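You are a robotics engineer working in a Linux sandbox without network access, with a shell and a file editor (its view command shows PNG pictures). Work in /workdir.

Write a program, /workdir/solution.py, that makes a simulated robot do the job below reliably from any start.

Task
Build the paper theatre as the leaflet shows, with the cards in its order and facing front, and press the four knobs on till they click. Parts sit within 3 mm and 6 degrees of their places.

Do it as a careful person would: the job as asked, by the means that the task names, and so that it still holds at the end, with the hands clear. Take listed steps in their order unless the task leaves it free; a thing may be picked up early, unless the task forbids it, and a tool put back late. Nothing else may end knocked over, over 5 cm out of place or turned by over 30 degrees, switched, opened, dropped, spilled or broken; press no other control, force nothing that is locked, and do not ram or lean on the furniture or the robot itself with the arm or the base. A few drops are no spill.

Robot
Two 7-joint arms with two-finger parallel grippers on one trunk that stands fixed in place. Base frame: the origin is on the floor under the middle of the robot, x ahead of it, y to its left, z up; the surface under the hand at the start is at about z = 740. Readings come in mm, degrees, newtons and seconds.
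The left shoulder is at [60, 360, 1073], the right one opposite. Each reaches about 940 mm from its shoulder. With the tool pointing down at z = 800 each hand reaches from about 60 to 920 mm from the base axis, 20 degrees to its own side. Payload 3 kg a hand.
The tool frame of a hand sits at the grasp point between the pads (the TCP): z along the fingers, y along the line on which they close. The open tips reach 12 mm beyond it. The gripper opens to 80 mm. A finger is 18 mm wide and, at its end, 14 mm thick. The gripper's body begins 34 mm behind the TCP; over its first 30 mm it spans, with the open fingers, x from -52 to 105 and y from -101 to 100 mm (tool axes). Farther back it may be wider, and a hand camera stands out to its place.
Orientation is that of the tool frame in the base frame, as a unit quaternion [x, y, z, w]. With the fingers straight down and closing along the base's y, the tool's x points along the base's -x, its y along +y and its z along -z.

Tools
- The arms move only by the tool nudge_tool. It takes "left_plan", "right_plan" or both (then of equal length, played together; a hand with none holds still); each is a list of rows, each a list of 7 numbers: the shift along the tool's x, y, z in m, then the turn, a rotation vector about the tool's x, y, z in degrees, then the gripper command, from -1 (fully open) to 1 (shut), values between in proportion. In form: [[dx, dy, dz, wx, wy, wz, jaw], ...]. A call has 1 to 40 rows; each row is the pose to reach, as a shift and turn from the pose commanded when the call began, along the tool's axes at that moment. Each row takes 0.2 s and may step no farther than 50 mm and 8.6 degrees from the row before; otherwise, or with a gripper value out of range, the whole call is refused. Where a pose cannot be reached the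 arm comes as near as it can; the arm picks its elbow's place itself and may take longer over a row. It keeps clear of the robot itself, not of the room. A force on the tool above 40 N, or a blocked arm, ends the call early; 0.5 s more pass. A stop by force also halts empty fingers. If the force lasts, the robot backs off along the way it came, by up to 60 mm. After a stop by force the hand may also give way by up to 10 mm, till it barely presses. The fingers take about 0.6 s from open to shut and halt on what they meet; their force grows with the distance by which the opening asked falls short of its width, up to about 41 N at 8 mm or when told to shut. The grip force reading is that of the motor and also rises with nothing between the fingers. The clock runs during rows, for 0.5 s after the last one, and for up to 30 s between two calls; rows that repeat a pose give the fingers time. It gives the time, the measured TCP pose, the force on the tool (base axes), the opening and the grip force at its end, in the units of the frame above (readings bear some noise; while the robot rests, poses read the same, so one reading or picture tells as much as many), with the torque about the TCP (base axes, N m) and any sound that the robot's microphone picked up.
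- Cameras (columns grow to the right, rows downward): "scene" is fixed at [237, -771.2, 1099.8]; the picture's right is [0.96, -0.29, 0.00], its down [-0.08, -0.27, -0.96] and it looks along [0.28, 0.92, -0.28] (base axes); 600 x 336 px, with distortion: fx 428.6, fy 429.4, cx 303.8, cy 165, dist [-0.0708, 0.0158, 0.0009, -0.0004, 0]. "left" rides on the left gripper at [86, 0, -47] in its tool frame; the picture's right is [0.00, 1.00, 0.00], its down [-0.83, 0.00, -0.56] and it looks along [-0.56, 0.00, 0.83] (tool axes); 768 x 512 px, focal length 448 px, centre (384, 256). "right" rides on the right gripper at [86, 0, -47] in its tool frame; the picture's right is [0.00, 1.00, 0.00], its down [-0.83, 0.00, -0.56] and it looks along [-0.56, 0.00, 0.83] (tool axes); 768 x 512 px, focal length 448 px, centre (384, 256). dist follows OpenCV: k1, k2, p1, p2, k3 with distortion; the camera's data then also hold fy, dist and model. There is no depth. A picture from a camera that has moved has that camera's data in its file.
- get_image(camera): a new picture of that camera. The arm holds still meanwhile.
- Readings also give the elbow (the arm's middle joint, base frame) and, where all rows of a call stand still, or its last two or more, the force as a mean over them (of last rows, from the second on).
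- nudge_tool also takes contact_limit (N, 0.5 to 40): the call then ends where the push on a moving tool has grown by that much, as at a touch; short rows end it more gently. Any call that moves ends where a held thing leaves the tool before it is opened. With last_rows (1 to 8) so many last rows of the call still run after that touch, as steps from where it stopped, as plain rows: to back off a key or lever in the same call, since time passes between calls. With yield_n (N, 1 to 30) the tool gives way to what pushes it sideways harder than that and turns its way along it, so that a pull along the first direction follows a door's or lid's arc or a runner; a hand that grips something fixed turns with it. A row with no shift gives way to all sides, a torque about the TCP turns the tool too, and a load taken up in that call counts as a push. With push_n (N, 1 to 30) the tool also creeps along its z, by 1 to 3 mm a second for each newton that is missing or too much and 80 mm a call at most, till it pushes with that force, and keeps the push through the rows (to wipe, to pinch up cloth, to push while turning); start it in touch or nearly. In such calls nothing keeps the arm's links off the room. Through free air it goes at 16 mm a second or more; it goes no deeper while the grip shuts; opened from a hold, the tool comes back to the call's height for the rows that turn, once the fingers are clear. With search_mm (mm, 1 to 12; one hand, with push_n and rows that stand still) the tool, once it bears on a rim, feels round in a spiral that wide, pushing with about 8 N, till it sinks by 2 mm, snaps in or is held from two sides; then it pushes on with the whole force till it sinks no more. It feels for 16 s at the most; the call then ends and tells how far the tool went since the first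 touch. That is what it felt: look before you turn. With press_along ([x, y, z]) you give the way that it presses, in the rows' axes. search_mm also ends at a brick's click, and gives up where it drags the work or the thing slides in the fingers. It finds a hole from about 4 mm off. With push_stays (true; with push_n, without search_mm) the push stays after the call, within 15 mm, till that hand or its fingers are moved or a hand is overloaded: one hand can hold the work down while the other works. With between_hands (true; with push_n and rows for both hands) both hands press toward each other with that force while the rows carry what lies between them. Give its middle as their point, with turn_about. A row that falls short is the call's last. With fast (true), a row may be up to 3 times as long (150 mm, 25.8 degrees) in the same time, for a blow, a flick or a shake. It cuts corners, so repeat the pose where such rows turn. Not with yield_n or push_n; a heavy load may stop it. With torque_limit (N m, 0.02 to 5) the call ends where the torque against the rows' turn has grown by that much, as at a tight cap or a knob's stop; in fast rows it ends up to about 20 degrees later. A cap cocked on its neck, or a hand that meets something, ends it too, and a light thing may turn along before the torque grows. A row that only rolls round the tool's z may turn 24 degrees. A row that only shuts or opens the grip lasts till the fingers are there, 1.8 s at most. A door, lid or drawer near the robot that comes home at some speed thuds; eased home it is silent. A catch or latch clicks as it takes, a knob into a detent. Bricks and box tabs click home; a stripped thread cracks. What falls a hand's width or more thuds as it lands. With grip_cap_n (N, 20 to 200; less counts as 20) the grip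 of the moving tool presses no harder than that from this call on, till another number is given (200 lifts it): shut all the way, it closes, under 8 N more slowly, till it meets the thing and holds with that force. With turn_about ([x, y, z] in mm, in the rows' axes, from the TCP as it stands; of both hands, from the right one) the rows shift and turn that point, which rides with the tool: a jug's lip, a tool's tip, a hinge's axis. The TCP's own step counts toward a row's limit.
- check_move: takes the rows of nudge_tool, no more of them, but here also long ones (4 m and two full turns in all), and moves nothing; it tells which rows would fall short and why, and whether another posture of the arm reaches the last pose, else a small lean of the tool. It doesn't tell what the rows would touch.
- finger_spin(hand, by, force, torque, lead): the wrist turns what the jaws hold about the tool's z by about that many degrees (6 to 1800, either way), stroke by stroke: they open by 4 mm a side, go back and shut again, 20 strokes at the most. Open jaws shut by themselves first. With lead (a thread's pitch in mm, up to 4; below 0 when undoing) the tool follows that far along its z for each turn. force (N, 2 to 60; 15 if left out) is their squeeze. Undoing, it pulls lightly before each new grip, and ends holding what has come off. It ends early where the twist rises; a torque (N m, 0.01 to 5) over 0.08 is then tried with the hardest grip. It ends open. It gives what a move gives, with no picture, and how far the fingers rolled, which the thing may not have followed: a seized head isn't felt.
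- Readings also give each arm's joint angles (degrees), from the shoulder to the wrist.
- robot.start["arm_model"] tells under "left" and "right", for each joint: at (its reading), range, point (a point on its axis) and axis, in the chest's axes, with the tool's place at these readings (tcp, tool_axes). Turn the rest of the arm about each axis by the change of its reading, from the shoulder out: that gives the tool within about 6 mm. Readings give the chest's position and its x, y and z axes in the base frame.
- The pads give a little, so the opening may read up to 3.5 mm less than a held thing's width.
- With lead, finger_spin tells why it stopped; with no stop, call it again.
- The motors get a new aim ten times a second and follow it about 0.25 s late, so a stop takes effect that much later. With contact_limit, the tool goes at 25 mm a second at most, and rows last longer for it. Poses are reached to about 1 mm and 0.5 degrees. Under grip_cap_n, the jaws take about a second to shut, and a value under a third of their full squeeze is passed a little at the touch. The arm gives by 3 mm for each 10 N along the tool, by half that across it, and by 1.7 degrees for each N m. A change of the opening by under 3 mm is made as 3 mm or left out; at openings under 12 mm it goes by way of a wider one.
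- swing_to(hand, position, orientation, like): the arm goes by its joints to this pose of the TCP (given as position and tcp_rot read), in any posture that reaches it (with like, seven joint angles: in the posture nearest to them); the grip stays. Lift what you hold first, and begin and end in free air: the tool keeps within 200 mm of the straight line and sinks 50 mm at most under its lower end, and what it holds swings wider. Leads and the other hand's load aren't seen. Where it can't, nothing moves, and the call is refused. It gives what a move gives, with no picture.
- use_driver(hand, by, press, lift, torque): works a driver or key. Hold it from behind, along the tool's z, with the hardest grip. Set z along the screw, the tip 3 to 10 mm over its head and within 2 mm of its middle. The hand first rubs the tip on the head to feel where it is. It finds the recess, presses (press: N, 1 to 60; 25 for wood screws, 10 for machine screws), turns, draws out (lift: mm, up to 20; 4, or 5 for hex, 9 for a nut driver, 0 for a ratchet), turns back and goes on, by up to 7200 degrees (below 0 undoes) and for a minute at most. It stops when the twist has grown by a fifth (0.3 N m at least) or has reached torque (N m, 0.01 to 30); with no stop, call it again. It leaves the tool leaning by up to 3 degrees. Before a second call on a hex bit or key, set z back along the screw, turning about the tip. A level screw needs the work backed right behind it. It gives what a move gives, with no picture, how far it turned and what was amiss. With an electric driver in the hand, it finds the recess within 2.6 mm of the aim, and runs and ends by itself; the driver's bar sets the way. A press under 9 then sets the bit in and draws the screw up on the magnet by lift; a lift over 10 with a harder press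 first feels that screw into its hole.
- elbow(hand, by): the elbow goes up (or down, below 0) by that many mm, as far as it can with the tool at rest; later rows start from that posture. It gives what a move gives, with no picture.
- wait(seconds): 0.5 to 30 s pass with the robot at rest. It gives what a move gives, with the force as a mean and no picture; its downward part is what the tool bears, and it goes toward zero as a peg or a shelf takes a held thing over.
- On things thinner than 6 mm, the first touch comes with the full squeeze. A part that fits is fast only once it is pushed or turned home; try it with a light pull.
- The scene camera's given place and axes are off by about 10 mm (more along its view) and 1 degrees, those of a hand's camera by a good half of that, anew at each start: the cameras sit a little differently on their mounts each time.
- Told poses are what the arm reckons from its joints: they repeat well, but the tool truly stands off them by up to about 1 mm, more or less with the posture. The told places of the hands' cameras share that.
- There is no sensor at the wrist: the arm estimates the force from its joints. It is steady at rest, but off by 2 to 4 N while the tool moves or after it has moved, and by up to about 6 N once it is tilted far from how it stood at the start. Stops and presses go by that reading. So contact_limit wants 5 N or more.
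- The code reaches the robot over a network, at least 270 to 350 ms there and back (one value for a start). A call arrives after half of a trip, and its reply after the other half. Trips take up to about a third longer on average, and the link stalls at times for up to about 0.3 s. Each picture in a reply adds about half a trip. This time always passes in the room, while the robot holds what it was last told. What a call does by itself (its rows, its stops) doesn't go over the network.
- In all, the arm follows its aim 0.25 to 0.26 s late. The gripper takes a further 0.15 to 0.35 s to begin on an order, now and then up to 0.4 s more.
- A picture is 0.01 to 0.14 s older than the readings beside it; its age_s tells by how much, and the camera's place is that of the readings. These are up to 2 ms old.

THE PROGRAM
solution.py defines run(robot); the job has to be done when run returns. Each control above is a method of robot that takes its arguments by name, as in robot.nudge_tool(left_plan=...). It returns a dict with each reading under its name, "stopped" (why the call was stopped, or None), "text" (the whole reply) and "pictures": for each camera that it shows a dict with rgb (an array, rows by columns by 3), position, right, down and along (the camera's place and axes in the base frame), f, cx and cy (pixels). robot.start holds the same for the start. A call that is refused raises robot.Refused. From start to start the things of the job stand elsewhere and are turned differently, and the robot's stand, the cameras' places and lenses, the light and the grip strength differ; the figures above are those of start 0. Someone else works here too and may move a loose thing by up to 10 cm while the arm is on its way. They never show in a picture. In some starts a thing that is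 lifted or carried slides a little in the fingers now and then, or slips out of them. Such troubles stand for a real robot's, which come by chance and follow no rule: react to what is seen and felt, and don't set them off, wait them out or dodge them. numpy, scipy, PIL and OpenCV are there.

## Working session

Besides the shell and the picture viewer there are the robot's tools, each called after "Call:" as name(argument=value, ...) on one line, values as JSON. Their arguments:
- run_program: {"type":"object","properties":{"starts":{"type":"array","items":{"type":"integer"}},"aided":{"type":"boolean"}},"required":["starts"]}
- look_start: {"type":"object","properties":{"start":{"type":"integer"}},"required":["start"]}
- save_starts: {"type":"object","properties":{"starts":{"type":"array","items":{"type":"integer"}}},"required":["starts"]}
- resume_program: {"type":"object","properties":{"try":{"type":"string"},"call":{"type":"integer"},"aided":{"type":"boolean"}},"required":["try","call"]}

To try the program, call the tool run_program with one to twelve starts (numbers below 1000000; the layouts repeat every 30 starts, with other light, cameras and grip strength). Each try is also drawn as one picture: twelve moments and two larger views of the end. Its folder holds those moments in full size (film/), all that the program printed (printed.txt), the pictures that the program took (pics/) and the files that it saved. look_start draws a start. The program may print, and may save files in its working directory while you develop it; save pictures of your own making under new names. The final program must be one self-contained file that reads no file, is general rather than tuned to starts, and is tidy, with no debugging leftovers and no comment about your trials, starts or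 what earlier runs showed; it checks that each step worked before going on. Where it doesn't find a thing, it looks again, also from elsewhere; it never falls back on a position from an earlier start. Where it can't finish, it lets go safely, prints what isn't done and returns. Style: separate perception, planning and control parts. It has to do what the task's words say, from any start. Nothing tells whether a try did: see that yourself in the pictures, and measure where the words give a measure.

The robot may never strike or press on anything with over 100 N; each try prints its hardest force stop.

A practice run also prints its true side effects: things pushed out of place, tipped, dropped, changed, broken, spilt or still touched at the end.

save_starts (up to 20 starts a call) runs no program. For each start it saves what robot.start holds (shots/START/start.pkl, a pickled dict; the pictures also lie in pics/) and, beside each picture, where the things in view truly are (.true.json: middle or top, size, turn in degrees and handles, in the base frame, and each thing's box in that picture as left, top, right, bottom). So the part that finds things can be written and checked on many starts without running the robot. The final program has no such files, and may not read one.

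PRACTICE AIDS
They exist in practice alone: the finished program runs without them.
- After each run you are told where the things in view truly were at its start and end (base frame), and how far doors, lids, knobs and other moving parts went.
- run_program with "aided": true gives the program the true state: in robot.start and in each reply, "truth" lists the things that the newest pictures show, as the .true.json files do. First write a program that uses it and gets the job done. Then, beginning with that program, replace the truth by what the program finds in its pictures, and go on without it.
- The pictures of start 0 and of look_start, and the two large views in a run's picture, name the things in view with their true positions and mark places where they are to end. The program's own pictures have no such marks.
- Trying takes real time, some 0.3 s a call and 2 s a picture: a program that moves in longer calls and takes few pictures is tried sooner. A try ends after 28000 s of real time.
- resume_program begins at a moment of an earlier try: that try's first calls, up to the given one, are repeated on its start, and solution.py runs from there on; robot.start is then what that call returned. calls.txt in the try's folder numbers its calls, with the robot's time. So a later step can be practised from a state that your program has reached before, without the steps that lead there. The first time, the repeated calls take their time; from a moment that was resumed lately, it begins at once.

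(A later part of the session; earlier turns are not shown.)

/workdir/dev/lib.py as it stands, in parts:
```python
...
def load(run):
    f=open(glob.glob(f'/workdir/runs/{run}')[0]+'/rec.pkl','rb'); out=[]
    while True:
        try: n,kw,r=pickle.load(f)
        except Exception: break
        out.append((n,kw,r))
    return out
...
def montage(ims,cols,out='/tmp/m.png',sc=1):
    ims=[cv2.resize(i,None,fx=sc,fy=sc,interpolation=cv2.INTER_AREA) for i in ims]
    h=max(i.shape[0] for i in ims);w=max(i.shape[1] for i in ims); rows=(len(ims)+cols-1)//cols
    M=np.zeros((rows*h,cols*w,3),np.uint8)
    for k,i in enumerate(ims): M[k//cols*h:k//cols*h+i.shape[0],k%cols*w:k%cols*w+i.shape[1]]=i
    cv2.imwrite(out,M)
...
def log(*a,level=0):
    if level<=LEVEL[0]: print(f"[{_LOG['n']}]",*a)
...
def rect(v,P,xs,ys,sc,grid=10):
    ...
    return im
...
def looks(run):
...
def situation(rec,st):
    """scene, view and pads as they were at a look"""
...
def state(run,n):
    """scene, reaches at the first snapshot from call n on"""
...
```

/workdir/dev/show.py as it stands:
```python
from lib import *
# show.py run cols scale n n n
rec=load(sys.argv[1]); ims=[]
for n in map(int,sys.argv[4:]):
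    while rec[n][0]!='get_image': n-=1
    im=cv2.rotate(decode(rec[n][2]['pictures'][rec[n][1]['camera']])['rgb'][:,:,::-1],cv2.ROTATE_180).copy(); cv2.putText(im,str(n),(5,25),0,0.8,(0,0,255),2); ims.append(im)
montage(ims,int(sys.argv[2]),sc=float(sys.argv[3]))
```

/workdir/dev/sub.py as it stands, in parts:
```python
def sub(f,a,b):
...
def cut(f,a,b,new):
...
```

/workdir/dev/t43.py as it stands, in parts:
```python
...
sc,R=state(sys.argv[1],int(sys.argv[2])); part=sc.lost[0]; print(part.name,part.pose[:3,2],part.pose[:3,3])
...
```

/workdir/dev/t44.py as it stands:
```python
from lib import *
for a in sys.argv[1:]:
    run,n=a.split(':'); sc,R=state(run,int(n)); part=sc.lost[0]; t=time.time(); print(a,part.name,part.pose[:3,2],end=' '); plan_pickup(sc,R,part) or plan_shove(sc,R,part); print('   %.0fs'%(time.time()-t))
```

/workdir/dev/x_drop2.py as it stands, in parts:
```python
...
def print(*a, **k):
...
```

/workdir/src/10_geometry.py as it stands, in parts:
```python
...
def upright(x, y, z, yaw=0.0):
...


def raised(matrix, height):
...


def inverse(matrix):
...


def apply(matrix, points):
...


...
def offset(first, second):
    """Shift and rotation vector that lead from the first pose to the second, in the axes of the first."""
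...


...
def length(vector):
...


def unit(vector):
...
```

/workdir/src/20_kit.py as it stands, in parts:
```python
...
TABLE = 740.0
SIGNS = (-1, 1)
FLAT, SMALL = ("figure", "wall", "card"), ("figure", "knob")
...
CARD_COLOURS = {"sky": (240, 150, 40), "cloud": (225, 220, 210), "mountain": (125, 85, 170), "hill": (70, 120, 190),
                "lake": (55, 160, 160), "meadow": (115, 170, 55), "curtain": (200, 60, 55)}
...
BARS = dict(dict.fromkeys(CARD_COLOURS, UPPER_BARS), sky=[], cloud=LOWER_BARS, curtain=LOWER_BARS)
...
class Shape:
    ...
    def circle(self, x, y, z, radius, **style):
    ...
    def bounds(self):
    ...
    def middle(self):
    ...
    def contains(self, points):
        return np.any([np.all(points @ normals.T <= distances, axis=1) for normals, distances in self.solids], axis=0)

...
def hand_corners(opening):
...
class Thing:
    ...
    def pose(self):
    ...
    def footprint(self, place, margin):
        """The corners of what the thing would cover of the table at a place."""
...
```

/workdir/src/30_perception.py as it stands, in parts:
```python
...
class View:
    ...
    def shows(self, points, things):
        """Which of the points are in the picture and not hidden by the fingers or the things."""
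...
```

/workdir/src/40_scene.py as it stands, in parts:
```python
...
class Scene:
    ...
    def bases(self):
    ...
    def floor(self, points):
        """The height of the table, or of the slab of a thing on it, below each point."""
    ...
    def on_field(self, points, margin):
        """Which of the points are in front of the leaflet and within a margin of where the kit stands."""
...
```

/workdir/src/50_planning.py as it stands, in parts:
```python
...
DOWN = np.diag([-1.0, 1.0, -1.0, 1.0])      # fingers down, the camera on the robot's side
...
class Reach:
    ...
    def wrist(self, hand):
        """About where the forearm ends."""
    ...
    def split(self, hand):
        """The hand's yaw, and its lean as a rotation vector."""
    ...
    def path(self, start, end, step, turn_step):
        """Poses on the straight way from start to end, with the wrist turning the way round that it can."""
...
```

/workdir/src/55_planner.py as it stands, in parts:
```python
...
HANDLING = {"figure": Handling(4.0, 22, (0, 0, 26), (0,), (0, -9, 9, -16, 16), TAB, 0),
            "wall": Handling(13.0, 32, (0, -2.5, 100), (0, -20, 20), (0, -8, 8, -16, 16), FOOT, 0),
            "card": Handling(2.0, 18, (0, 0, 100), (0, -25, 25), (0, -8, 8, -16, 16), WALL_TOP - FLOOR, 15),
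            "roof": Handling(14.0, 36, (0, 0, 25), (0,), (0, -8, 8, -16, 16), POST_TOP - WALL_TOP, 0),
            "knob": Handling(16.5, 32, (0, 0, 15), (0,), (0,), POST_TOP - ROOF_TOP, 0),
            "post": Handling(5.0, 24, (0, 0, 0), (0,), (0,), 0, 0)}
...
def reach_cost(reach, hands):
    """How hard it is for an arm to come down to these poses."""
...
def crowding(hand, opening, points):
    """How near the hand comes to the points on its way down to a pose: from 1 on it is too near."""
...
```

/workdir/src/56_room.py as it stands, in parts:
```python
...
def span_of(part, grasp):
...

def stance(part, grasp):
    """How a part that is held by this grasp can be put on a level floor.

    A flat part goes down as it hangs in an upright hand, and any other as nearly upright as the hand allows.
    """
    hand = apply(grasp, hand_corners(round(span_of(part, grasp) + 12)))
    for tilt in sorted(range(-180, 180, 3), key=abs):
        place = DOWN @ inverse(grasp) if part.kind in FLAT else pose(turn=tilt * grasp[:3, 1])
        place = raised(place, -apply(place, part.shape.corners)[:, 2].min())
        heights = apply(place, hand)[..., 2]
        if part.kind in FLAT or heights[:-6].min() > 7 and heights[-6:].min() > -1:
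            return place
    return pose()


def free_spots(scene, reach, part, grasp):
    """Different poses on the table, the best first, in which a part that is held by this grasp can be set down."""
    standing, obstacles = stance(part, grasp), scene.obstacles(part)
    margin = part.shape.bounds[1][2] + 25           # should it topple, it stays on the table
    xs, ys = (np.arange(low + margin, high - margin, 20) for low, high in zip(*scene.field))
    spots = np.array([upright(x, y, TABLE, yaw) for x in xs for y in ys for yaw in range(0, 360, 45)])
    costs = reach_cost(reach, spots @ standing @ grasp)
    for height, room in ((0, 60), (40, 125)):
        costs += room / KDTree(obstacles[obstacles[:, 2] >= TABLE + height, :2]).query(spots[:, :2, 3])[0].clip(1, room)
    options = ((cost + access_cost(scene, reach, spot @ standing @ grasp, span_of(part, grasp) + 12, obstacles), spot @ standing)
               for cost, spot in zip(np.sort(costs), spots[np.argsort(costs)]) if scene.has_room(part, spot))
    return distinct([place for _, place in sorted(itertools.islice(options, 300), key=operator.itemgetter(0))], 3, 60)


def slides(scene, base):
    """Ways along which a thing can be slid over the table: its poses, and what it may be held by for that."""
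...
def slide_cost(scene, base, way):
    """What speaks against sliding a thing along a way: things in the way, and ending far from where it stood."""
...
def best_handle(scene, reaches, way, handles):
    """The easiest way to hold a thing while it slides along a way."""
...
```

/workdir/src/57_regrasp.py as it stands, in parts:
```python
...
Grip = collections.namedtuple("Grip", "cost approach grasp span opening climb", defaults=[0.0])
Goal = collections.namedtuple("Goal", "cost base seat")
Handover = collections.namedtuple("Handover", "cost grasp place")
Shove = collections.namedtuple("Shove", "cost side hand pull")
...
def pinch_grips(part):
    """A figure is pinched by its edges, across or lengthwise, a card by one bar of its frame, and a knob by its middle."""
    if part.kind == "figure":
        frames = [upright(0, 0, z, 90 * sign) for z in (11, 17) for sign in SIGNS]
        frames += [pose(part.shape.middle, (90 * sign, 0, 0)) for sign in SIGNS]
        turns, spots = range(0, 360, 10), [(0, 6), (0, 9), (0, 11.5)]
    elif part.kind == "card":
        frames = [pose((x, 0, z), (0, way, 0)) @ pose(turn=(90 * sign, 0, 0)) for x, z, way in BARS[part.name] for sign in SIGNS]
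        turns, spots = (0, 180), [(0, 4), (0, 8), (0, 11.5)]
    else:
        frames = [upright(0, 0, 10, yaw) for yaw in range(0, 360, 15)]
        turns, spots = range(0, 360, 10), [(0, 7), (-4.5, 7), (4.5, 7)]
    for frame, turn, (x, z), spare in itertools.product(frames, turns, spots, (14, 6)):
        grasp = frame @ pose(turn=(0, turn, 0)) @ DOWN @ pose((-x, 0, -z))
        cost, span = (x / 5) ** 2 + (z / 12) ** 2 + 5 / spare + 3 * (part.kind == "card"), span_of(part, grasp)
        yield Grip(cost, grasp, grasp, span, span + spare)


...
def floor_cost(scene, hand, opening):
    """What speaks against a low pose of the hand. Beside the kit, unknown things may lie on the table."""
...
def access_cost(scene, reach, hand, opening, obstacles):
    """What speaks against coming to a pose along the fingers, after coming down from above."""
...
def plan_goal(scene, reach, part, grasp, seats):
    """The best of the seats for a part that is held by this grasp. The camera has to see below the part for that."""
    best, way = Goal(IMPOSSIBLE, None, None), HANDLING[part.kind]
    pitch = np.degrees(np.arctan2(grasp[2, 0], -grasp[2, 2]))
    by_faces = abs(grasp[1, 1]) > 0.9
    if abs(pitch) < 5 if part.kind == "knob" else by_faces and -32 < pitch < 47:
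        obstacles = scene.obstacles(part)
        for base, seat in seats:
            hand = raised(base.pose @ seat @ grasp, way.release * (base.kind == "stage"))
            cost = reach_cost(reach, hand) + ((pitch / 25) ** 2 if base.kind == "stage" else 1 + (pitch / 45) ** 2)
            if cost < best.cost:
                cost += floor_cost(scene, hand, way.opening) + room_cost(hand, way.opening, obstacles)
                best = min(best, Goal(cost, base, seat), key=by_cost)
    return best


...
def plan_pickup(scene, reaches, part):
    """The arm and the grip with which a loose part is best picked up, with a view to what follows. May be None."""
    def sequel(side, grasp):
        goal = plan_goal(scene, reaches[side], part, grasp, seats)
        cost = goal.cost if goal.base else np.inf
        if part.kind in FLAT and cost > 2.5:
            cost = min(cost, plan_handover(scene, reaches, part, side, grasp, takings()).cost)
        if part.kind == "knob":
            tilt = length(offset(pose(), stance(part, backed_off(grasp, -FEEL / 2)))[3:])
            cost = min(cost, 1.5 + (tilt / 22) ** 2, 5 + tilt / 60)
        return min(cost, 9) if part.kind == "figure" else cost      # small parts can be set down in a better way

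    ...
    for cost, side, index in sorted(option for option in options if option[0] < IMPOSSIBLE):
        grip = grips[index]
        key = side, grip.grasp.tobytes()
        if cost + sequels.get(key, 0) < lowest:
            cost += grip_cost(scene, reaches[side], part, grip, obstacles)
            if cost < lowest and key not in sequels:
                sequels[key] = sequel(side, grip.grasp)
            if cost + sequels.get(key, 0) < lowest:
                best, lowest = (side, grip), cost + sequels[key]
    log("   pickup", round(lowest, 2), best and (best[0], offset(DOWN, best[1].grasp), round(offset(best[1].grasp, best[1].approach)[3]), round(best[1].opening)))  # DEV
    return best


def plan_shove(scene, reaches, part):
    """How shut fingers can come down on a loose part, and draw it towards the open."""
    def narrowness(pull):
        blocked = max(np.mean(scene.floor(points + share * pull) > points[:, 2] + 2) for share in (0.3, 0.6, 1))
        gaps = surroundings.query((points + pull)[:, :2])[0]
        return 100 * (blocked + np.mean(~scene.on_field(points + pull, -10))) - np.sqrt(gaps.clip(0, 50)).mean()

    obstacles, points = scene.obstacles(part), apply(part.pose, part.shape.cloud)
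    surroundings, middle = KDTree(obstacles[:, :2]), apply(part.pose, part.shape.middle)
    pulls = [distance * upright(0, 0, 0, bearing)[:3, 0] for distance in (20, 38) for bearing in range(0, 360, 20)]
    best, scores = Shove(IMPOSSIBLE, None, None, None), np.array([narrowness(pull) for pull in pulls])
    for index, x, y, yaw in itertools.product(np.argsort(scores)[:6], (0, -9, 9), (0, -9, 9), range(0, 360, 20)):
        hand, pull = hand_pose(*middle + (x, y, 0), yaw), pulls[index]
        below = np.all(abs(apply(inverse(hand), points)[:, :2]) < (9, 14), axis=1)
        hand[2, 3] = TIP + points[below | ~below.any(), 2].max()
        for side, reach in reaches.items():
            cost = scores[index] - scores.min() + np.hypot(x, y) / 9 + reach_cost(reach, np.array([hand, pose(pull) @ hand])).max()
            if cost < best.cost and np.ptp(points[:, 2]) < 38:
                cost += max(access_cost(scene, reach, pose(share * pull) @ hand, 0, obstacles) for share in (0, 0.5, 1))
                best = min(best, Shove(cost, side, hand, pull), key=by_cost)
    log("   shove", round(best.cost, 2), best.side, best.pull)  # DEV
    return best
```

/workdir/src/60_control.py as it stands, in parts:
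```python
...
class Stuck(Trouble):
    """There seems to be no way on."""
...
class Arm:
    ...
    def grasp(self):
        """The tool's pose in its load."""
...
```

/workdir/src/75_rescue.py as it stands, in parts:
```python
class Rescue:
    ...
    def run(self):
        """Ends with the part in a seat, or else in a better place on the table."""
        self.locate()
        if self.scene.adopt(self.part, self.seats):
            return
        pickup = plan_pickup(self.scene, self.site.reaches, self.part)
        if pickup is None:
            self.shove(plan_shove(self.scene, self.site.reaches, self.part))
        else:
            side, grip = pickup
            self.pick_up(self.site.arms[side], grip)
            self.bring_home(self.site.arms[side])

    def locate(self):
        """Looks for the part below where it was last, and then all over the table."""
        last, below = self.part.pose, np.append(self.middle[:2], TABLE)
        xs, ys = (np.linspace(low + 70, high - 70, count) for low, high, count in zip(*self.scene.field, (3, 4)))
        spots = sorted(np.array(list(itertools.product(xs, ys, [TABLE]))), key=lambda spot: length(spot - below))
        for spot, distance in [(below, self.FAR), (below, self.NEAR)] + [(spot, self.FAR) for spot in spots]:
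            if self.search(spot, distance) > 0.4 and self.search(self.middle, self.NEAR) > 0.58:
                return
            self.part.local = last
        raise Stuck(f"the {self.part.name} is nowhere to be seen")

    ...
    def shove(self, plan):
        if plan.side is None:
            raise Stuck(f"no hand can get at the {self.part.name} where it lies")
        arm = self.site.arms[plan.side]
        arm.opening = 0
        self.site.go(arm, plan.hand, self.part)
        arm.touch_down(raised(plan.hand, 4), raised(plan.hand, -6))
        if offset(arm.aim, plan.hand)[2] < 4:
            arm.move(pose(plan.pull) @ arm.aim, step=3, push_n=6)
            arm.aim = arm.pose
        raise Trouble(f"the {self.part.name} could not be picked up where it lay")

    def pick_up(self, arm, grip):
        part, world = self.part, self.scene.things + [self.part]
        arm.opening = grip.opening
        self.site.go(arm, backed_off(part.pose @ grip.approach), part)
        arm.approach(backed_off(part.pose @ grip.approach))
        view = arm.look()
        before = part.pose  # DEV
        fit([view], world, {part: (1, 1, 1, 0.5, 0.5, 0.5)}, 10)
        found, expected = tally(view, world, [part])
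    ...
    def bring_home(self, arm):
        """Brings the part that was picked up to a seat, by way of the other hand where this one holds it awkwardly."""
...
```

```bash
cd /workdir/dev; cat sub.py; cat > e.py <<'E'
from sub import *
cut('56','def stance(part, grasp):','def free_spots','''def stance(part, grasp):
    """How a part that is held by this grasp can be put on a level floor.

    A flat part goes down as it hangs in an upright hand, and any other as nearly upright as the hand allows.
    """
    hand = apply(grasp, hand_corners(round(span_of(part, grasp) + 12)))
    tilts = [] if part.kind in FLAT else sorted(range(-180, 180, 3), key=abs)
    for place in [pose(turn=tilt * grasp[:3, 1]) for tilt in tilts] + [DOWN @ inverse(grasp)]:
        place = raised(place, -apply(place, part.shape.corners)[:, 2].min())
        heights = apply(place, hand)[..., 2]
        if heights[:-6].min() > 7 and heights[-6:].min() > -1:
            break
    return place


''')
sub('57','''and a knob by its middle."""''','''and a knob across or by its ends."""''')
sub('57','''        frames = [upright(0, 0, 10, yaw) for yaw in range(0, 360, 15)]
''','''        frames = [upright(0, 0, 10, yaw) for yaw in range(0, 360, 15)] + lengthwise
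''')
sub('57','''        frames = [upright(0, 0, z, 90 * sign) for z in (11, 17) for sign in SIGNS]
        frames += [pose(part.shape.middle, (90 * sign, 0, 0)) for sign in SIGNS]
''','''        frames = [upright(0, 0, z, 90 * sign) for z in (11, 17) for sign in SIGNS] + lengthwise
''')
sub('57','''    if part.kind == "figure":
        frames = [upright''','''    lengthwise = [pose(part.shape.middle, (90 * sign, 0, 0)) for sign in SIGNS]
    if part.kind == "figure":
        frames = [upright''')
sub('57','''    if abs(pitch) < 5 if part.kind == "knob" else''','''    if grasp[2, 2] < -0.996 if part.kind == "knob" else''')
sub('57','''5 + tilt / 60)''','''5 + tilt / 60 + 6 * abs(grasp[2, 1]))''')
E
python3 e.py; tail -n 28 ../src/57_regrasp.py | head -3; grep -n "def stance" -A3 ../src/56_room.py; grep -n "def free_spots" ../src/56_room.py
```

```text
def sub(f,a,b):
    import glob
    f=glob.glob(f'/workdir/src/{f}*.py')[0] if len(f)<4 else f
    s=open(f).read(); assert s.count(a)==1,(f,a,s.count(a)); open(f,'w').write(s.replace(a,b))
def cut(f,a,b,new):
    import glob
    f=glob.glob(f'/workdir/src/{f}*.py')[0] if len(f)<4 else f
    s=open(f).read(); assert s.count(a)==1,(f,a,s.count(a)); i=s.index(a); j=s.index(b,i+1) if b else len(s); open(f,'w').write(s[:i]+new+s[j:])
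    log("   pickup", round(lowest, 2), best and (best[0], offset(DOWN, best[1].grasp), round(offset(best[1].grasp, best[1].approach)[3]), round(best[1].opening)))  # DEV
    return best

10:def stance(part, grasp):
11-    """How a part that is held by this grasp can be put on a level floor.
12-
13-    A flat part goes down as it hangs in an upright hand, and any other as nearly upright as the hand allows.
25:def free_spots(scene, reach, part, grasp):
```

```bash
cd /workdir/dev; cat > e.py <<'E'
from sub import *
cut('57','def plan_shove(scene, reaches, part):',None,'''def rank_pulls(scene, part):
    """Ways to draw a loose part towards the open, the best first, each with its cost."""
    @functools.cache
    def surroundings(height):
        return KDTree(obstacles[obstacles[:, 2] > height, :2])

    def narrowness(pull):
        blocked = max(np.mean(scene.floor(points + share * pull) > points[:, 2] + 2) for share in np.linspace(0.2, 1, 5))
        floor = np.percentile(scene.floor(points + pull), 35, method="lower")
        gaps = [surroundings(floor + height).query((points + pull)[:, :2])[0].clip(0, room) for height, room in ((3, 45), (50, 115))]
        return 100 * (blocked + np.mean(~scene.on_field(points + pull, -10))) - np.sqrt(gaps).mean(axis=1).sum() + length(pull) / 100

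    obstacles, points = scene.obstacles(part), apply(part.pose, part.shape.cloud)
    pulls = [distance * upright(0, 0, 0, bearing)[:3, 0] for distance in (20, 38, 65, 95) for bearing in range(0, 360, 15)]
    costs = np.array([narrowness(pull) for pull in pulls])
    return [(costs[index] - costs.min(), pulls[index]) for index in np.argsort(costs)]


def pressings(part):
    """Poses in which the shut fingers bear on a loose part from above, each with its cost."""
    points, middle = apply(part.pose, part.shape.cloud), apply(part.pose, part.shape.middle)
    spots = [apply(part.pose, (x, 0, z)) for x, z, _ in BARS.get(part.name, ())] or [middle]
    for spot, yaw, roll, pitch in itertools.product(spots, range(0, 360, 20), (0, -14, 14), (0, -22, 22)):
        near = length((points - spot)[:, :2]) < 16
        touch = (*spot[:2], points[near, 2].max(initial=spot[2] + HANDLING[part.kind].width / 2))
        hand = upright(0, 0, 0, yaw) @ pose(turn=(roll, pitch, 0)) @ DOWN
        tips = apply(hand, hand_corners(0).reshape(-1, 3))
        yield np.hypot(roll, pitch) / 30, pose(touch - tips[tips[:, 2] < tips[:, 2].min() + 1].mean(axis=0)) @ hand


def plan_shove(scene, reaches, part):
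    """How shut fingers can come down on a low, loose part, and draw it towards the open."""
    obstacles, pulls = scene.obstacles(part), rank_pulls(scene, part)
    best = Shove(6.0 * (np.ptp(apply(part.pose, part.shape.corners)[:, 2]) < 38), None, None, None)
    for (lean_cost, hand), (side, reach) in itertools.product(sorted(pressings(part), key=operator.itemgetter(0)), reaches.items()):
        for pull_cost, pull in pulls if access_cost(scene, reach, hand, 0, obstacles) < best.cost else ():
            way = np.array([pose(share * pull) @ hand for share in np.linspace(1, 0, 2 + int(length(pull) / 12))])
            cost, squeeze = lean_cost + pull_cost + reach_cost(reach, way).max(), 0.0
            for stop in itertools.takewhile(lambda _: cost + squeeze < best.cost, way):
                squeeze = max(squeeze, access_cost(scene, reach, stop, 0, obstacles))
            best = min(best, Shove(cost + squeeze, side, hand, pull), key=by_cost)
    log("   shove", round(best.cost, 2), best.side, best.pull, best.side and best.hand[:3, 2])  # DEV
    return best


''')
E
python3 e.py; python3 t44.py 032_start1:530 032_start10:63 032_start15:79 032_start8:114 032_start11:490 032_start6:455
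```

```text
032_start1:530 knob [-0.  0. -1.] [0]    pickup inf None
[0]    shove 6.0 None None None
   1s
032_start10:63 house [ 0.24  0.97 -0.  ] [0]    pickup inf None
[0]    shove 6.0 None None None
   4s
032_start15:79 boat [-0.97  0.23  0.  ] [0]    pickup inf None
[0]    shove 1.38 left [-82.27 -47.5    0.  ] [ 0.02  0.44 -0.9 ]
   4s
032_start8:114 house [-1.    0.04  0.  ] [0]    pickup inf None
[0]    shove 6.0 None None None
   5s
032_start11:490 knob [0.79 0.62 0.  ] [0]    pickup inf None
[0]    shove 0.01 right [-82.27 -47.5    0.  ] [ 0.  0. -1.]
   4s
032_start6:455 curtain [-0.78 -0.59 -0.2 ] [0]    pickup inf None
[0]    shove 0.0 left [10.   17.32  0.  ] [ 0.  0. -1.]
   15s
```

```bash
cd /workdir/dev; cat > t47.py <<'E'
from lib import *
for a in sys.argv[1:]:
    run,n=a.split(':'); sc,R=state(run,int(n)); part=sc.lost[0]; ob=sc.obstacles(part); out=[]
    for c,h in pressings(part):
        for side,r in R.items():
            w=r.wrist(h); who={t.name:round(crowding(h,0,apply(t.pose,t.shape.cloud)),1) for t in sc.things+[sc.leaflet]}
            out.append((round(access_cost(sc,r,h,0,ob)+reach_cost(r,h),1),side,h[:3,2].round(2),round(floor_cost(sc,h,0),1),round(min(w[2]-TABLE,length(ob-w).min())),round(float(reach_cost(r,h)),1),{k:v for k,v in who.items() if v}))
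    out.sort(key=lambda o:o[0]); print(a)
    for o in out[:5]: print('  ',*o)
E
python3 t47.py 032_start1:530 032_start10:63 032_start8:114; cat t43.py
```

```text
032_start1:530
   10.0 right [ 0.  0. -1.] 10.0 123 0.0 {'stage': np.float64(2.1), 'roof': np.float64(2.2), 'hill': np.float64(2.1), 'lake': np.float64(2.1), 'mountain': np.float64(2.1), 'meadow': np.float64(1.5), 'wall': np.float64(2.2), 'sky': np.float64(2.1), 'cloud': np.float64(2.1)}
   10.0 right [ 0.37  0.   -0.93] 10.0 95 0.0 {'stage': np.float64(2.1), 'roof': np.float64(2.2), 'hill': np.float64(2.1), 'lake': np.float64(2.1), 'mountain': np.float64(2.1), 'meadow': np.float64(1.5), 'wall': np.float64(2.2), 'sky': np.float64(2.1), 'cloud': np.float64(2.1)}
   10.0 left [ 0.37 -0.24 -0.9 ] 0.0 47 0.0 {'stage': np.float64(2.1), 'roof': np.float64(2.2), 'hill': np.float64(2.1), 'curtain': np.float64(1.2), 'lake': np.float64(2.1), 'mountain': np.float64(2.1), 'meadow': np.float64(2.1), 'wall': np.float64(2.2), 'sky': np.float64(2.2), 'cloud': np.float64(2.1)}
   10.0 right [ 0.  0. -1.] 10.0 123 0.0 {'stage': np.float64(2.1), 'roof': np.float64(2.2), 'hill': np.float64(2.1), 'lake': np.float64(2.1), 'mountain': np.float64(2.1), 'meadow': np.float64(1.6), 'wall': np.float64(2.2), 'sky': np.float64(2.1), 'cloud': np.float64(2.1)}
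   10.0 right [ 0.35  0.13 -0.93] 10.0 104 0.0 {'stage': np.float64(2.1), 'roof': np.float64(2.1), 'hill': np.float64(2.1), 'lake': np.float64(2.1), 'mountain': np.float64(2.1), 'meadow': np.float64(0.2), 'wall': np.float64(2.2), 'sky': np.float64(2.1), 'cloud': np.float64(2.1)}
032_start10:63
   10.0 right [ 0.37 -0.24 -0.9 ] 10.0 155 0.0 {'stage': np.float64(2.1), 'card rack': np.float64(0.3), 'hill': np.float64(2.1), 'cloud': np.float64(2.1), 'figure stand': np.float64(1.1), 'boat': np.float64(0.6)}
   10.0 left [-0.37 -0.24 -0.9 ] 10.0 125 0.0 {'stage': np.float64(2.2), 'card rack': np.float64(0.4), 'cloud': np.float64(2.1), 'curtain': np.float64(2.1), 'lake': np.float64(0.1)}
   10.0 right [-0.37 -0.24 -0.9 ] 10.0 109 0.0 {'stage': np.float64(2.2), 'card rack': np.float64(0.4), 'cloud': np.float64(2.1), 'curtain': np.float64(2.1), 'lake': np.float64(0.1)}
   10.0 left [-0.37  0.24 -0.9 ] 10.0 112 0.0 {'stage': np.float64(2.2), 'cloud': np.float64(2.1), 'curtain': np.float64(2.1)}
   10.0 left [ 0.35  0.13 -0.93] 10.0 126 0.0 {'stage': np.float64(2.1), 'hill': np.float64(2.1), 'cloud': np.float64(0.6), 'figure stand': np.float64(1.5), 'boat': np.float64(2.1)}
032_start8:114
   12.1 right [ 0.43 -0.09 -0.9 ] 0.0 156 0.0 {'stage': np.float64(2.1)}
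   12.1 right [ 0.  0. -1.] 0.0 129 0.0 {'stage': np.float64(2.1)}
   12.1 right [ 0.16 -0.19 -0.97] 0.0 143 0.0 {'stage': np.float64(2.1), 'boat': np.float64(0.2)}
   12.1 right [-0.16  0.19 -0.97] 0.0 119 0.0 {'stage': np.float64(2.1), 'tree': np.float64(0.1)}
   12.1 right [ 0.  0. -1.] 0.0 129 0.0 {'stage': np.float64(2.1)}
from lib import *
import collections as C
sc,R=state(sys.argv[1],int(sys.argv[2])); part=sc.lost[0]; print(part.name,part.pose[:3,2],part.pose[:3,3])
obst=sc.obstacles(part); grips=loose_grips(sc,part); why=C.Counter(); ok=[]
for g in grips:
    h=part.pose@g.approach
    if h[2,2]>-0.45: why['flat']+=1; continue
    for s,r in R.items():
        if reach_cost(r,h)>=IMPOSSIBLE: why['reach']+=1; continue
        if floor_cost(sc,h,g.opening)>=10: why['floor']+=1; continue
        if crowding(h,g.opening,obst)>=1: why['room']+=1; continue
        if access_cost(sc,r,h,g.opening,obst)>=10: why['access']+=1; continue
        if crowding(backed_off(h,-FEEL),g.span,obst)>=1: why['between']+=1; continue
        if crowding(g.approach,g.opening,part.shape.cloud)>=1: why['self']+=1; continue
        ok.append((s,offset(DOWN,g.grasp),round(offset(g.grasp,g.approach)[3]),round(g.opening),np.array([g.cost,reach_cost(r,h),access_cost(sc,r,h,g.opening,obst)]),g))

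print(why,len(ok)); seats=free_seats(sc,part)
for o in sorted(ok,key=lambda o:o[4].sum())[:8]:
    print(*o[:-1],np.array([plan_goal(sc,R[o[0]],part,o[-1].grasp,seats).cost,plan_handover(sc,R,part,o[0],o[-1].grasp,seats).cost]))
if os.environ.get('H'):
  held=ok[0][-1].grasp; print(held[:3].round(2))
  for cost,grasp in zip(*grasps('card')):
    cs=[crowding(*a,apply(b[0],hand_cloud(round(b[1])))) for a,b in itertools.permutations([(grasp,24),(held,2)])]
    if max(cs)<2.2:
        hands={'left':held,'right':grasp}; P=meeting_places(sc,**hands)
        costs=sum(reach_cost(R[n],P@h)+(1+(P@h)[:,2,2])/2 for n,h in hands.items())
        print(offset(DOWN,grasp).round(),np.array(cs),costs.min().round(1),round(plan_goal(sc,R['right'],part,grasp,seats).cost,1))
```

```bash
cd /workdir/dev; cat > e.py <<'E'
from sub import *
cut('57','def pressings(part):','def plan_shove','''def pressings(part):
    """Poses in which the shut fingers bear on a loose part from above, each with its cost."""
    points, (_, y, z) = apply(part.pose, part.shape.cloud), part.shape.middle
    spots = [(0, z)] + [(0, 4), (0, 1.6 * z), (-9, 14), (9, 14)] * (part.kind == "figure")
    spots = apply(part.pose, [(x, y, z) for x, z, *_ in BARS.get(part.name) or spots])
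    for spot, yaw, roll, pitch in itertools.product(spots, range(0, 360, 20), (0, -14, 14), (0, -22, 22, 32, 42)):
        near = length((points - spot)[:, :2]) < 16
        touch = (*spot[:2], points[near, 2].max(initial=spot[2] + HANDLING[part.kind].width / 2))
        hand = upright(0, 0, 0, yaw) @ pose(turn=(roll, pitch, 0)) @ DOWN
        tips = apply(hand, hand_corners(0).reshape(-1, 3))
        cost = np.hypot(roll, pitch) / 30 + length(spot - spots[0]) / np.ptp(points, axis=0).max()
        yield cost, pose(touch - tips[tips[:, 2] < tips[:, 2].min() + 1].mean(axis=0)) @ hand


''')
E
python3 e.py; python3 t44.py 032_start1:530 032_start10:63 032_start15:79 032_start8:114 032_start11:490 032_start6:455; python3 t43.py 032_start11 490 2>&1 | head -3
```

```text
032_start1:530 knob [-0.  0. -1.] [0]    pickup inf None
[0]    shove 6.0 None None None
   2s
032_start10:63 house [ 0.24  0.97 -0.  ] [0]    pickup inf None
[0]    shove 6.0 None None None
   7s
032_start15:79 boat [-0.97  0.23  0.  ] [0]    pickup inf None
[0]    shove 1.33 left [-91.76 -24.59   0.  ] [ 0.17  0.41 -0.9 ]
   9s
032_start8:114 house [-1.    0.04  0.  ] [0]    pickup inf None
[0]    shove 5.04 right [ 14.14 -14.14   0.  ] [-0.53  0.   -0.85]
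   8s
032_start11:490 knob [0.79 0.62 0.  ] [0]    pickup inf None
[0]    shove 0.01 right [-82.27 -47.5    0.  ] [ 0.  0. -1.]
   4s
032_start6:455 curtain [-0.78 -0.59 -0.2 ] [0]    pickup inf None
[0]    shove 0.0 left [10.   17.32  0.  ] [ 0.  0. -1.]
   23s
knob [0.79 0.62 0.  ] [ 643.69 -130.37  862.67]
Counter({'flat': 4344, 'room': 1392, 'reach': 1152}) 0
```

```bash
cd /workdir/dev; cat > t48.py <<'E'
from lib import *
ims=[]
for a in sys.argv[1:]:
    run,n=a.split(':'); sc,R=state(run,int(n)); part=sc.lost[0]; m=apply(part.pose,part.shape.middle); im=np.full((500,500,3),255,np.uint8)
    P=lambda p:(int(250-(p[1]-m[1])*1.4),int(250-(p[0]-m[0])*1.4))
    ob=sc.obstacles(part)
    for p in ob[np.argsort(ob[:,2])]:
        h=p[2]-TABLE; cv2.circle(im,P(p),1,(190,190,190) if h<20 else (0,160,0) if h<60 else (0,0,0),-1)
    for p in apply(part.pose,part.shape.cloud): cv2.circle(im,P(p),1,(0,0,255),-1)
    ims.append(im)
montage(ims,3)
E
python3 t48.py 032_start1:530 032_start10:63 032_start11:490
```

```text
(no output)
```

View /tmp/m.png

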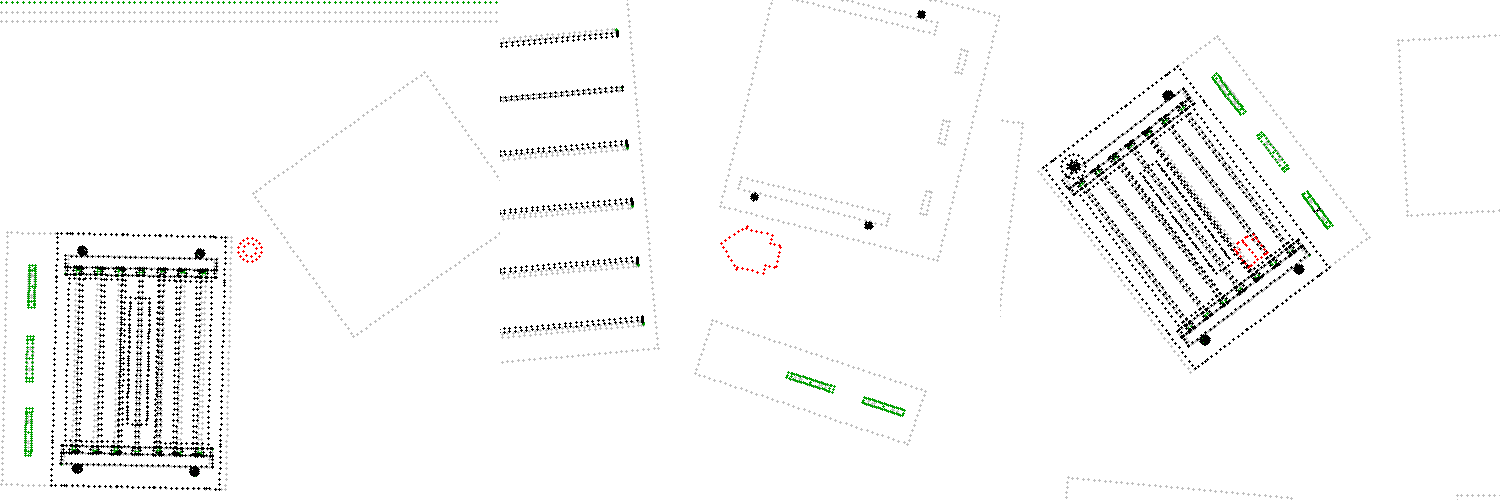

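```bash
cd /workdir/dev; cat > e.py <<'E'
from sub import *
cut('57','    def narrowness(pull):','    obstacles, points = scene.obstacles(part), apply(part.pose, part.shape.cloud)\n    pulls','''    def narrowness(pull):
        way = np.vstack([points + (0, 0, 2) + share * pull for share in np.linspace(0, 1, 6)])
        blocked = sum(thing.shape.contains(apply(inverse(thing.pose), way)) for thing in scene.things).reshape(6, -1).mean(axis=1)
        level = points[:, 2].min() + np.ptp(np.percentile([scene.floor(points), scene.floor(points + pull)], 35, axis=1)) * -1
        gaps = [surroundings(level + height).query((points + pull)[:, :2])[0].clip(0, room) for height, room in ((6, 45), (50, 115))]
        astray = np.mean(~scene.on_field(points + pull, -10))
        return 100 * (blocked.max() + astray) - np.sqrt(gaps).mean(axis=1).sum() + length(pull) / 100

''')
sub('57',''' + np.ptp(np.percentile([scene.floor(points), scene.floor(points + pull)], 35, axis=1)) * -1''',''' + np.percentile(scene.floor(points + pull) - scene.floor(points), 35, method="lower")''')
s=open('/workdir/src/57_regrasp.py').read()
s+='''def plan_clearing(scene, reaches, part):
    """A slide that takes the stage or a stand away from a loose part beside it, or None."""
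    def gap(base, place):
        return min(110, -cv2.pointPolygonTest(base.footprint(place, 0), apply(part.pose, part.shape.middle)[:2], True))

    options = [(slide_cost(scene, base, way) - (gap(base, way[-1]) - gap(base, way[0])) / 20, way, handles)
               for base in scene.bases() if 0 < gap(base, base.pose) < 70 for way, handles in slides(scene, base)]
    for cost, way, handles in sorted(options, key=operator.itemgetter(0)):
        slide = best_handle(scene, reaches, way, handles if cost < 0 else [])
        if slide.part is not None:
            log("   clearing", round(cost, 2), slide.part.parent.name, offset(way[0], way[-1]))  # DEV
            return slide
    return None


'''
open('/workdir/src/57_regrasp.py','w').write(s)
sub('57','''    return best


def plan_clearing''','''    return best if best.side else None


def plan_clearing''')
sub('57','''and draw it towards the open."""
    obstacles, pulls''','''and draw it towards the open. May be None."""
    obstacles, pulls''')
cut('75','        pickup = plan_pickup(self.scene','    def locate','''        for plan, act in ((plan_pickup, self.fetch), (plan_shove, self.shove), (plan_clearing, self.handler.drag)):
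            way = plan(self.scene, self.site.reaches, self.part)
            if way is not None:
                return act(way)
        raise Stuck(f"no hand can get at the {self.part.name} where it lies")

''')
sub('75','''        if plan.side is None:
            raise Stuck(f"no hand can get at the {self.part.name} where it lies")
''','')
sub('75','''    def pick_up(self, arm, grip):''','''    def fetch(self, pickup):
        arm = self.site.arms[pickup.side]
        self.pick_up(arm, pickup.grip)
        self.bring_home(arm)

    def pick_up(self, arm, grip):''')
sub('57','''Goal = collections''','''Pickup = collections.namedtuple("Pickup", "side grip")
Goal = collections''')
sub('57','best, lowest = (side, grip), cost','best, lowest = Pickup(side, grip), cost')
E
python3 e.py; sed -i 's/plan_shove(sc,R,part);/plan_shove(sc,R,part) or plan_clearing(sc,R,part);/' t44.py; python3 t44.py 032_start1:530 032_start10:63 032_start15:79 032_start8:114 032_start11:490 032_start11:478 032_start6:455 032_start7:100
```

```text
032_start1:530 knob [-0.  0. -1.] [0]    pickup inf None
[0]    shove 6.0 None None None
[0]    clearing -3.4 stage [  2.2  -99.98   0.07   0.     0.     0.  ]
   2s
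032_start10:63 house [ 0.24  0.97 -0.  ] [0]    pickup inf None
[0]    shove 6.0 None None None
[0]    clearing -1.96 stage [67.13 19.21  0.03 -0.    0.    1.63]
   7s
032_start15:79 boat [-0.97  0.23  0.  ] [0]    pickup inf None
[0]    shove 1.33 left [-91.76 -24.59   0.  ] [ 0.17  0.41 -0.9 ]
   10s
032_start8:114 house [-1.    0.04  0.  ] [0]    pickup inf None
[0]    shove 2.22 left [-82.27 -47.5    0.  ] [ 0.52  0.23 -0.82]
   8s
032_start11:490 knob [0.79 0.62 0.  ] [0]    pickup inf None
[0]    shove 0.01 right [19.32 -5.18  0.  ] [ 0.  0. -1.]
   5s
032_start11:478 knob [-0. -0. -1.] [0]    pickup inf None
[0]    shove 0.0 right [38.  0.  0.] [ 0.  0. -1.]
   11s
032_start6:455 curtain [-0.78 -0.59 -0.2 ] [0]    pickup inf None
[0]    shove 0.0 left [-14.14  14.14   0.  ] [ 0.  0. -1.]
   24s
032_start7:100 boat [-0.4   0.88 -0.25] [0]    pickup inf None
[0]    shove 0.0 left [-17.32  10.     0.  ] [ 0.  0. -1.]
   41s
```

```bash
cd /workdir/dev; cat > e.py <<'E'
from sub import *
sub('57','[(0, 7), (-4.5, 7), (4.5, 7)]','[(x, z) for x in (0, -4.5, 4.5) for z in (7, 11)]')
E
python3 e.py; cat > t49.py <<'E'
from lib import *
sc,R=state('032_start11',490); part=sc.lost[0]; P=part.pose; S=sc['stage'].pose
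for d in ((0,0),(12,0),(12,-15),(40,0),(40,-15)):
    part.local=pose(S[:3,:2]@d)@P; t=time.time(); plan_pickup(sc,R,part); print(d,round(time.time()-t))
E
python3 t49.py; cat t45.py
```

```text
[0]    pickup inf None
(0, 0) 4
[0]    pickup inf None
(12, 0) 4
[0]    pickup inf None
(12, -15) 4
[0]    pickup 16.35 ('right', array([-11.  ,   4.5 ,  -9.  ,  69.28,  69.28,  69.28]), 0, 32)
(40, 0) 5
[0]    pickup 14.76 ('right', array([-11.  ,   0.  ,  -9.  ,  69.28,  69.28,  69.28]), 0, 32)
(40, -15) 4
from lib import *
run=sys.argv[1]; rec=load(run); L=looks(run); sc0,R=state(run,int(sys.argv[2])); part=sc0.lost[0]; P=part.local
for a in sys.argv[3:]:
    a,b=map(int,a.split('-')); S=[situation(rec,L[n]) for n in L if a<=n<=b]; sc=S[0][0]; V=[s[1] for s in S]; sc.leaflet,sc.field=sc0.leaflet,sc0.field
    LEVEL[0]=-1; sc.refresh(V); LEVEL[0]=int(os.environ.get('LV',0))
    if Search(sc,part,V).run([part.local])<0.4: part.local=P
```

```bash
cd /workdir/dev; cat > e.py <<'E'
from sub import *
sub('57','''        return KDTree(obstacles[obstacles[:, 2] > height, :2])''','''        return KDTree(4 * np.unique(np.round(obstacles[obstacles[:, 2] > height, :2] / 4), axis=0))''')
sub('57','''        gaps = [surroundings(level + height).query((points + pull)[:, :2])[0].clip(0, room) for height, room in ((6, 45), (50, 115))]''',
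'''        gaps = [surroundings(level + height).query((points + pull)[:, :2], [rank])[0].clip(0, room)
                for height, rank, room in ((6, 1, 45), (6, 40, 70), (50, 1, 115))]''')
E
python3 e.py;  python3 t44.py 032_start15:79 032_start8:114 032_start11:490 032_start11:478 2>&1 | grep shove; python3 show.py 032_start11 2 0.9 168 170 172 174 >/dev/null; grep -n "^\[1[5-9][0-9]\]" ../runs/032_start11/log.txt | grep -v follow | cut -c1-200 | head -20
```

```text
[0]    shove 1.33 left [-91.76 -24.59   0.  ] [ 0.17  0.41 -0.9 ]
[0]    shove 2.22 left [-82.27 -47.5    0.  ] [ 0.52  0.23 -0.82]
[0]    shove 0.01 right [ 82.27 -47.5    0.  ] [ 0.  0. -1.]
111:[150]    focus 0.83 [-0.28  0.05 -0.02 -2.15 -0.01  0.18]
112:[152]    gripped 1.7 39.8 [-0.5  2.8 -0.1] [ 0.11  0.32  0.12 -0.03  0.1   0.11]
113:[155] DROP cloud
114:[155] TROUBLE the cloud was dropped
120:[164]    LOCATED cloud [622.96  -7.63 948.8 ] up [ 0.04 -0.01  1.  ] top towards [0.   0.04] [-22.93   0.  ]
121:[172]    LOCATED cloud [622.13  -6.39 947.39] up [-0.03 -0.04  1.  ] top towards [ 0.04 -0.03] [-10.08   0.18]
126:[180]    LOCATED cloud [ 401.76 -179.75  775.27] up [0.07 0.99 0.15] top towards [-0.97 -0.19] [-23.01   0.08]
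130:[188]    LOCATED cloud [604.03 113.5  837.53] up [-0.74  0.19  0.64] top towards [-0.22 -0.73] [12.11  0.85]
133:[197]    LOCATED cloud [603.31 114.03 837.82] up [-0.74  0.2   0.64] top towards [-0.22 -0.73] [27.79  0.83]
134:[197]    pickup 1.77 ('left', array([   0.,    0., -100.,    0.,    0.,    0.]), 0, 19)
```

View /workdir/start0/pics/000_scene.png

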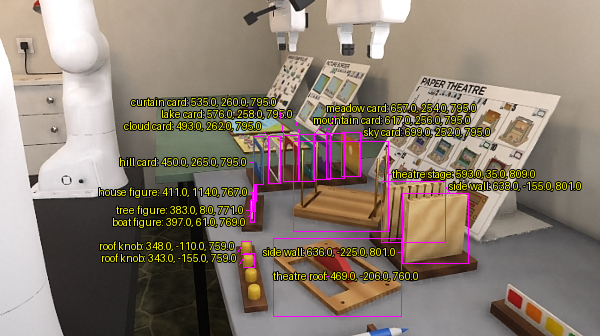

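```bash
cd /workdir/dev; cat > e.py <<'E'
from sub import *
cut('57','        way = np.vstack([points + (0, 0, 2)','        level = points','''        way = np.linspace(points, points + pull, 2 + int(length(pull) / 7)) + (0, 0, 2)
        inside = sum(thing.shape.contains(apply(inverse(thing.pose), np.vstack(way))) for thing in neighbours)
        blocked = inside.reshape(len(way), -1).mean(axis=1)
''')
sub('57','''100 * (blocked.max() + astray)''','''100 * ((blocked - blocked[0]).clip(0).sum() + astray)''')
sub('57','''    pulls = [distance * upright(0, 0, 0, bearing)[:3, 0] for distance in (20, 38, 65''','''    neighbours = scene.things
    pulls = [distance * upright(0, 0, 0, bearing)[:3, 0] for distance in (20, 38, 65''')
sub('57','''for thing in neighbours)''','''for thing in scene.things)''')
sub('57','''    neighbours = scene.things
''','')
sub('20','''        return np.any([np.all(points @ normals.T <= distances, axis=1) for normals, distances in self.solids], axis=0)''',
'''        inside = np.all((points >= self.bounds[0]) & (points <= self.bounds[1]), axis=1)
        inside[inside] = np.any([np.all(points[inside] @ normals.T <= limits, axis=1) for normals, limits in self.solids], axis=0)
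        return inside''')
E
python3 e.py;  python3 t44.py 032_start15:79 032_start8:114 032_start11:490 032_start11:478 2>&1 | tail -14
```

```text
032_start15:79 boat [-0.97  0.23  0.  ] [0]    pickup inf None
[0]    shove 1.33 left [-91.76 -24.59   0.  ] [ 0.17  0.41 -0.9 ]
   9s
032_start8:114 house [-1.    0.04  0.  ] [0]    pickup inf None
[0]    shove 2.22 left [-82.27 -47.5    0.  ] [ 0.52  0.23 -0.82]
   8s
032_start11:490 knob [0.79 0.62 0.  ] [0]    pickup inf None
[0]    shove 0.01 right [17.32 10.    0.  ] [ 0.  0. -1.]
   7s
032_start11:478 knob [-0. -0. -1.] [0]    pickup 8.33 ('left', array([  1.85,   0.49,   0.83, 176.5 ,  23.24, -15.44]), 0, 30)
   7s
```

```bash
cd /workdir/dev; cat > t50.py <<'E'
from lib import *
best={}
G=np.array([(x,0,z) for x in range(-60,61,15) for z in range(5,100,12)],float)
for run in sorted(glob.glob('/workdir/runs/029_*'))+sorted(glob.glob('/workdir/runs/032_*')):
    run=os.path.basename(run); rec=load(run); L=looks(run)
    for n in sorted(L)[3:]:
        sc,v,pads=situation(rec,L[n])
        for c in sc.things:
            if c.name in CARD_COLOURS and c.parent is not None and c.parent is not pads:
                cam=apply(inverse(c.pose),v.pose[:3,3])-(0,0,50); q=abs(unit(cam)[1])/length(cam)*400; key=(c.name,cam[1]>0)
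                if q<=best.get(key,(0,))[0]: continue
                q*=v.shows(apply(c.pose,G),[t for t in sc.things if t is not c]).mean()**4
                if q>best.get(key,(0,))[0]: best[key]=(q,run,n,rect(v,c.pose@pose((0,np.sign(cam[1])*1.2,0),(90,0,0)),(-70,70),(-2,104),3,10))
pickle.dump(best,open('/tmp/cards.pkl','wb'))
K=[(n,s) for n in CARD_COLOURS for s in (False,True) if (n,s) in best]
for k in K: print(k,best[k][:3])
montage([best[k][3] for k in K],4)
E
time python3 t50.py
```

```text
('sky', False) (np.float64(0.8594173978136983), '032_start6', 225)
('sky', True) (np.float64(1.1953808853937538), '032_start11', 166)
('cloud', False) (np.float64(0.7389133240338107), '032_start5', 389)
('cloud', True) (np.float64(0.22796817638508385), '032_start10', 73)
('mountain', False) (np.float64(0.5528988862061276), '029_start156', 192)
('mountain', True) (np.float64(0.5092418409856214), '029_start157', 132)
('hill', False) (np.float64(0.3901360332268505), '032_start6', 70)
('hill', True) (np.float64(0.5150095607220707), '029_start156', 192)
('lake', False) (np.float64(0.7416376638532095), '032_start6', 416)
('lake', True) (np.float64(0.47177338897417176), '032_start11', 245)
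('meadow', False) (np.float64(0.7984331101368338), '032_start6', 596)
('meadow', True) (np.float64(0.4603494899044077), '032_start5', 299)
('curtain', False) (np.float64(0.8399560186010399), '032_start6', 667)
('curtain', True) (np.float64(0.5851619026868464), '032_start6', 341)
real	0m59.431s
user	0m57.947s
sys	0m1.171s
```

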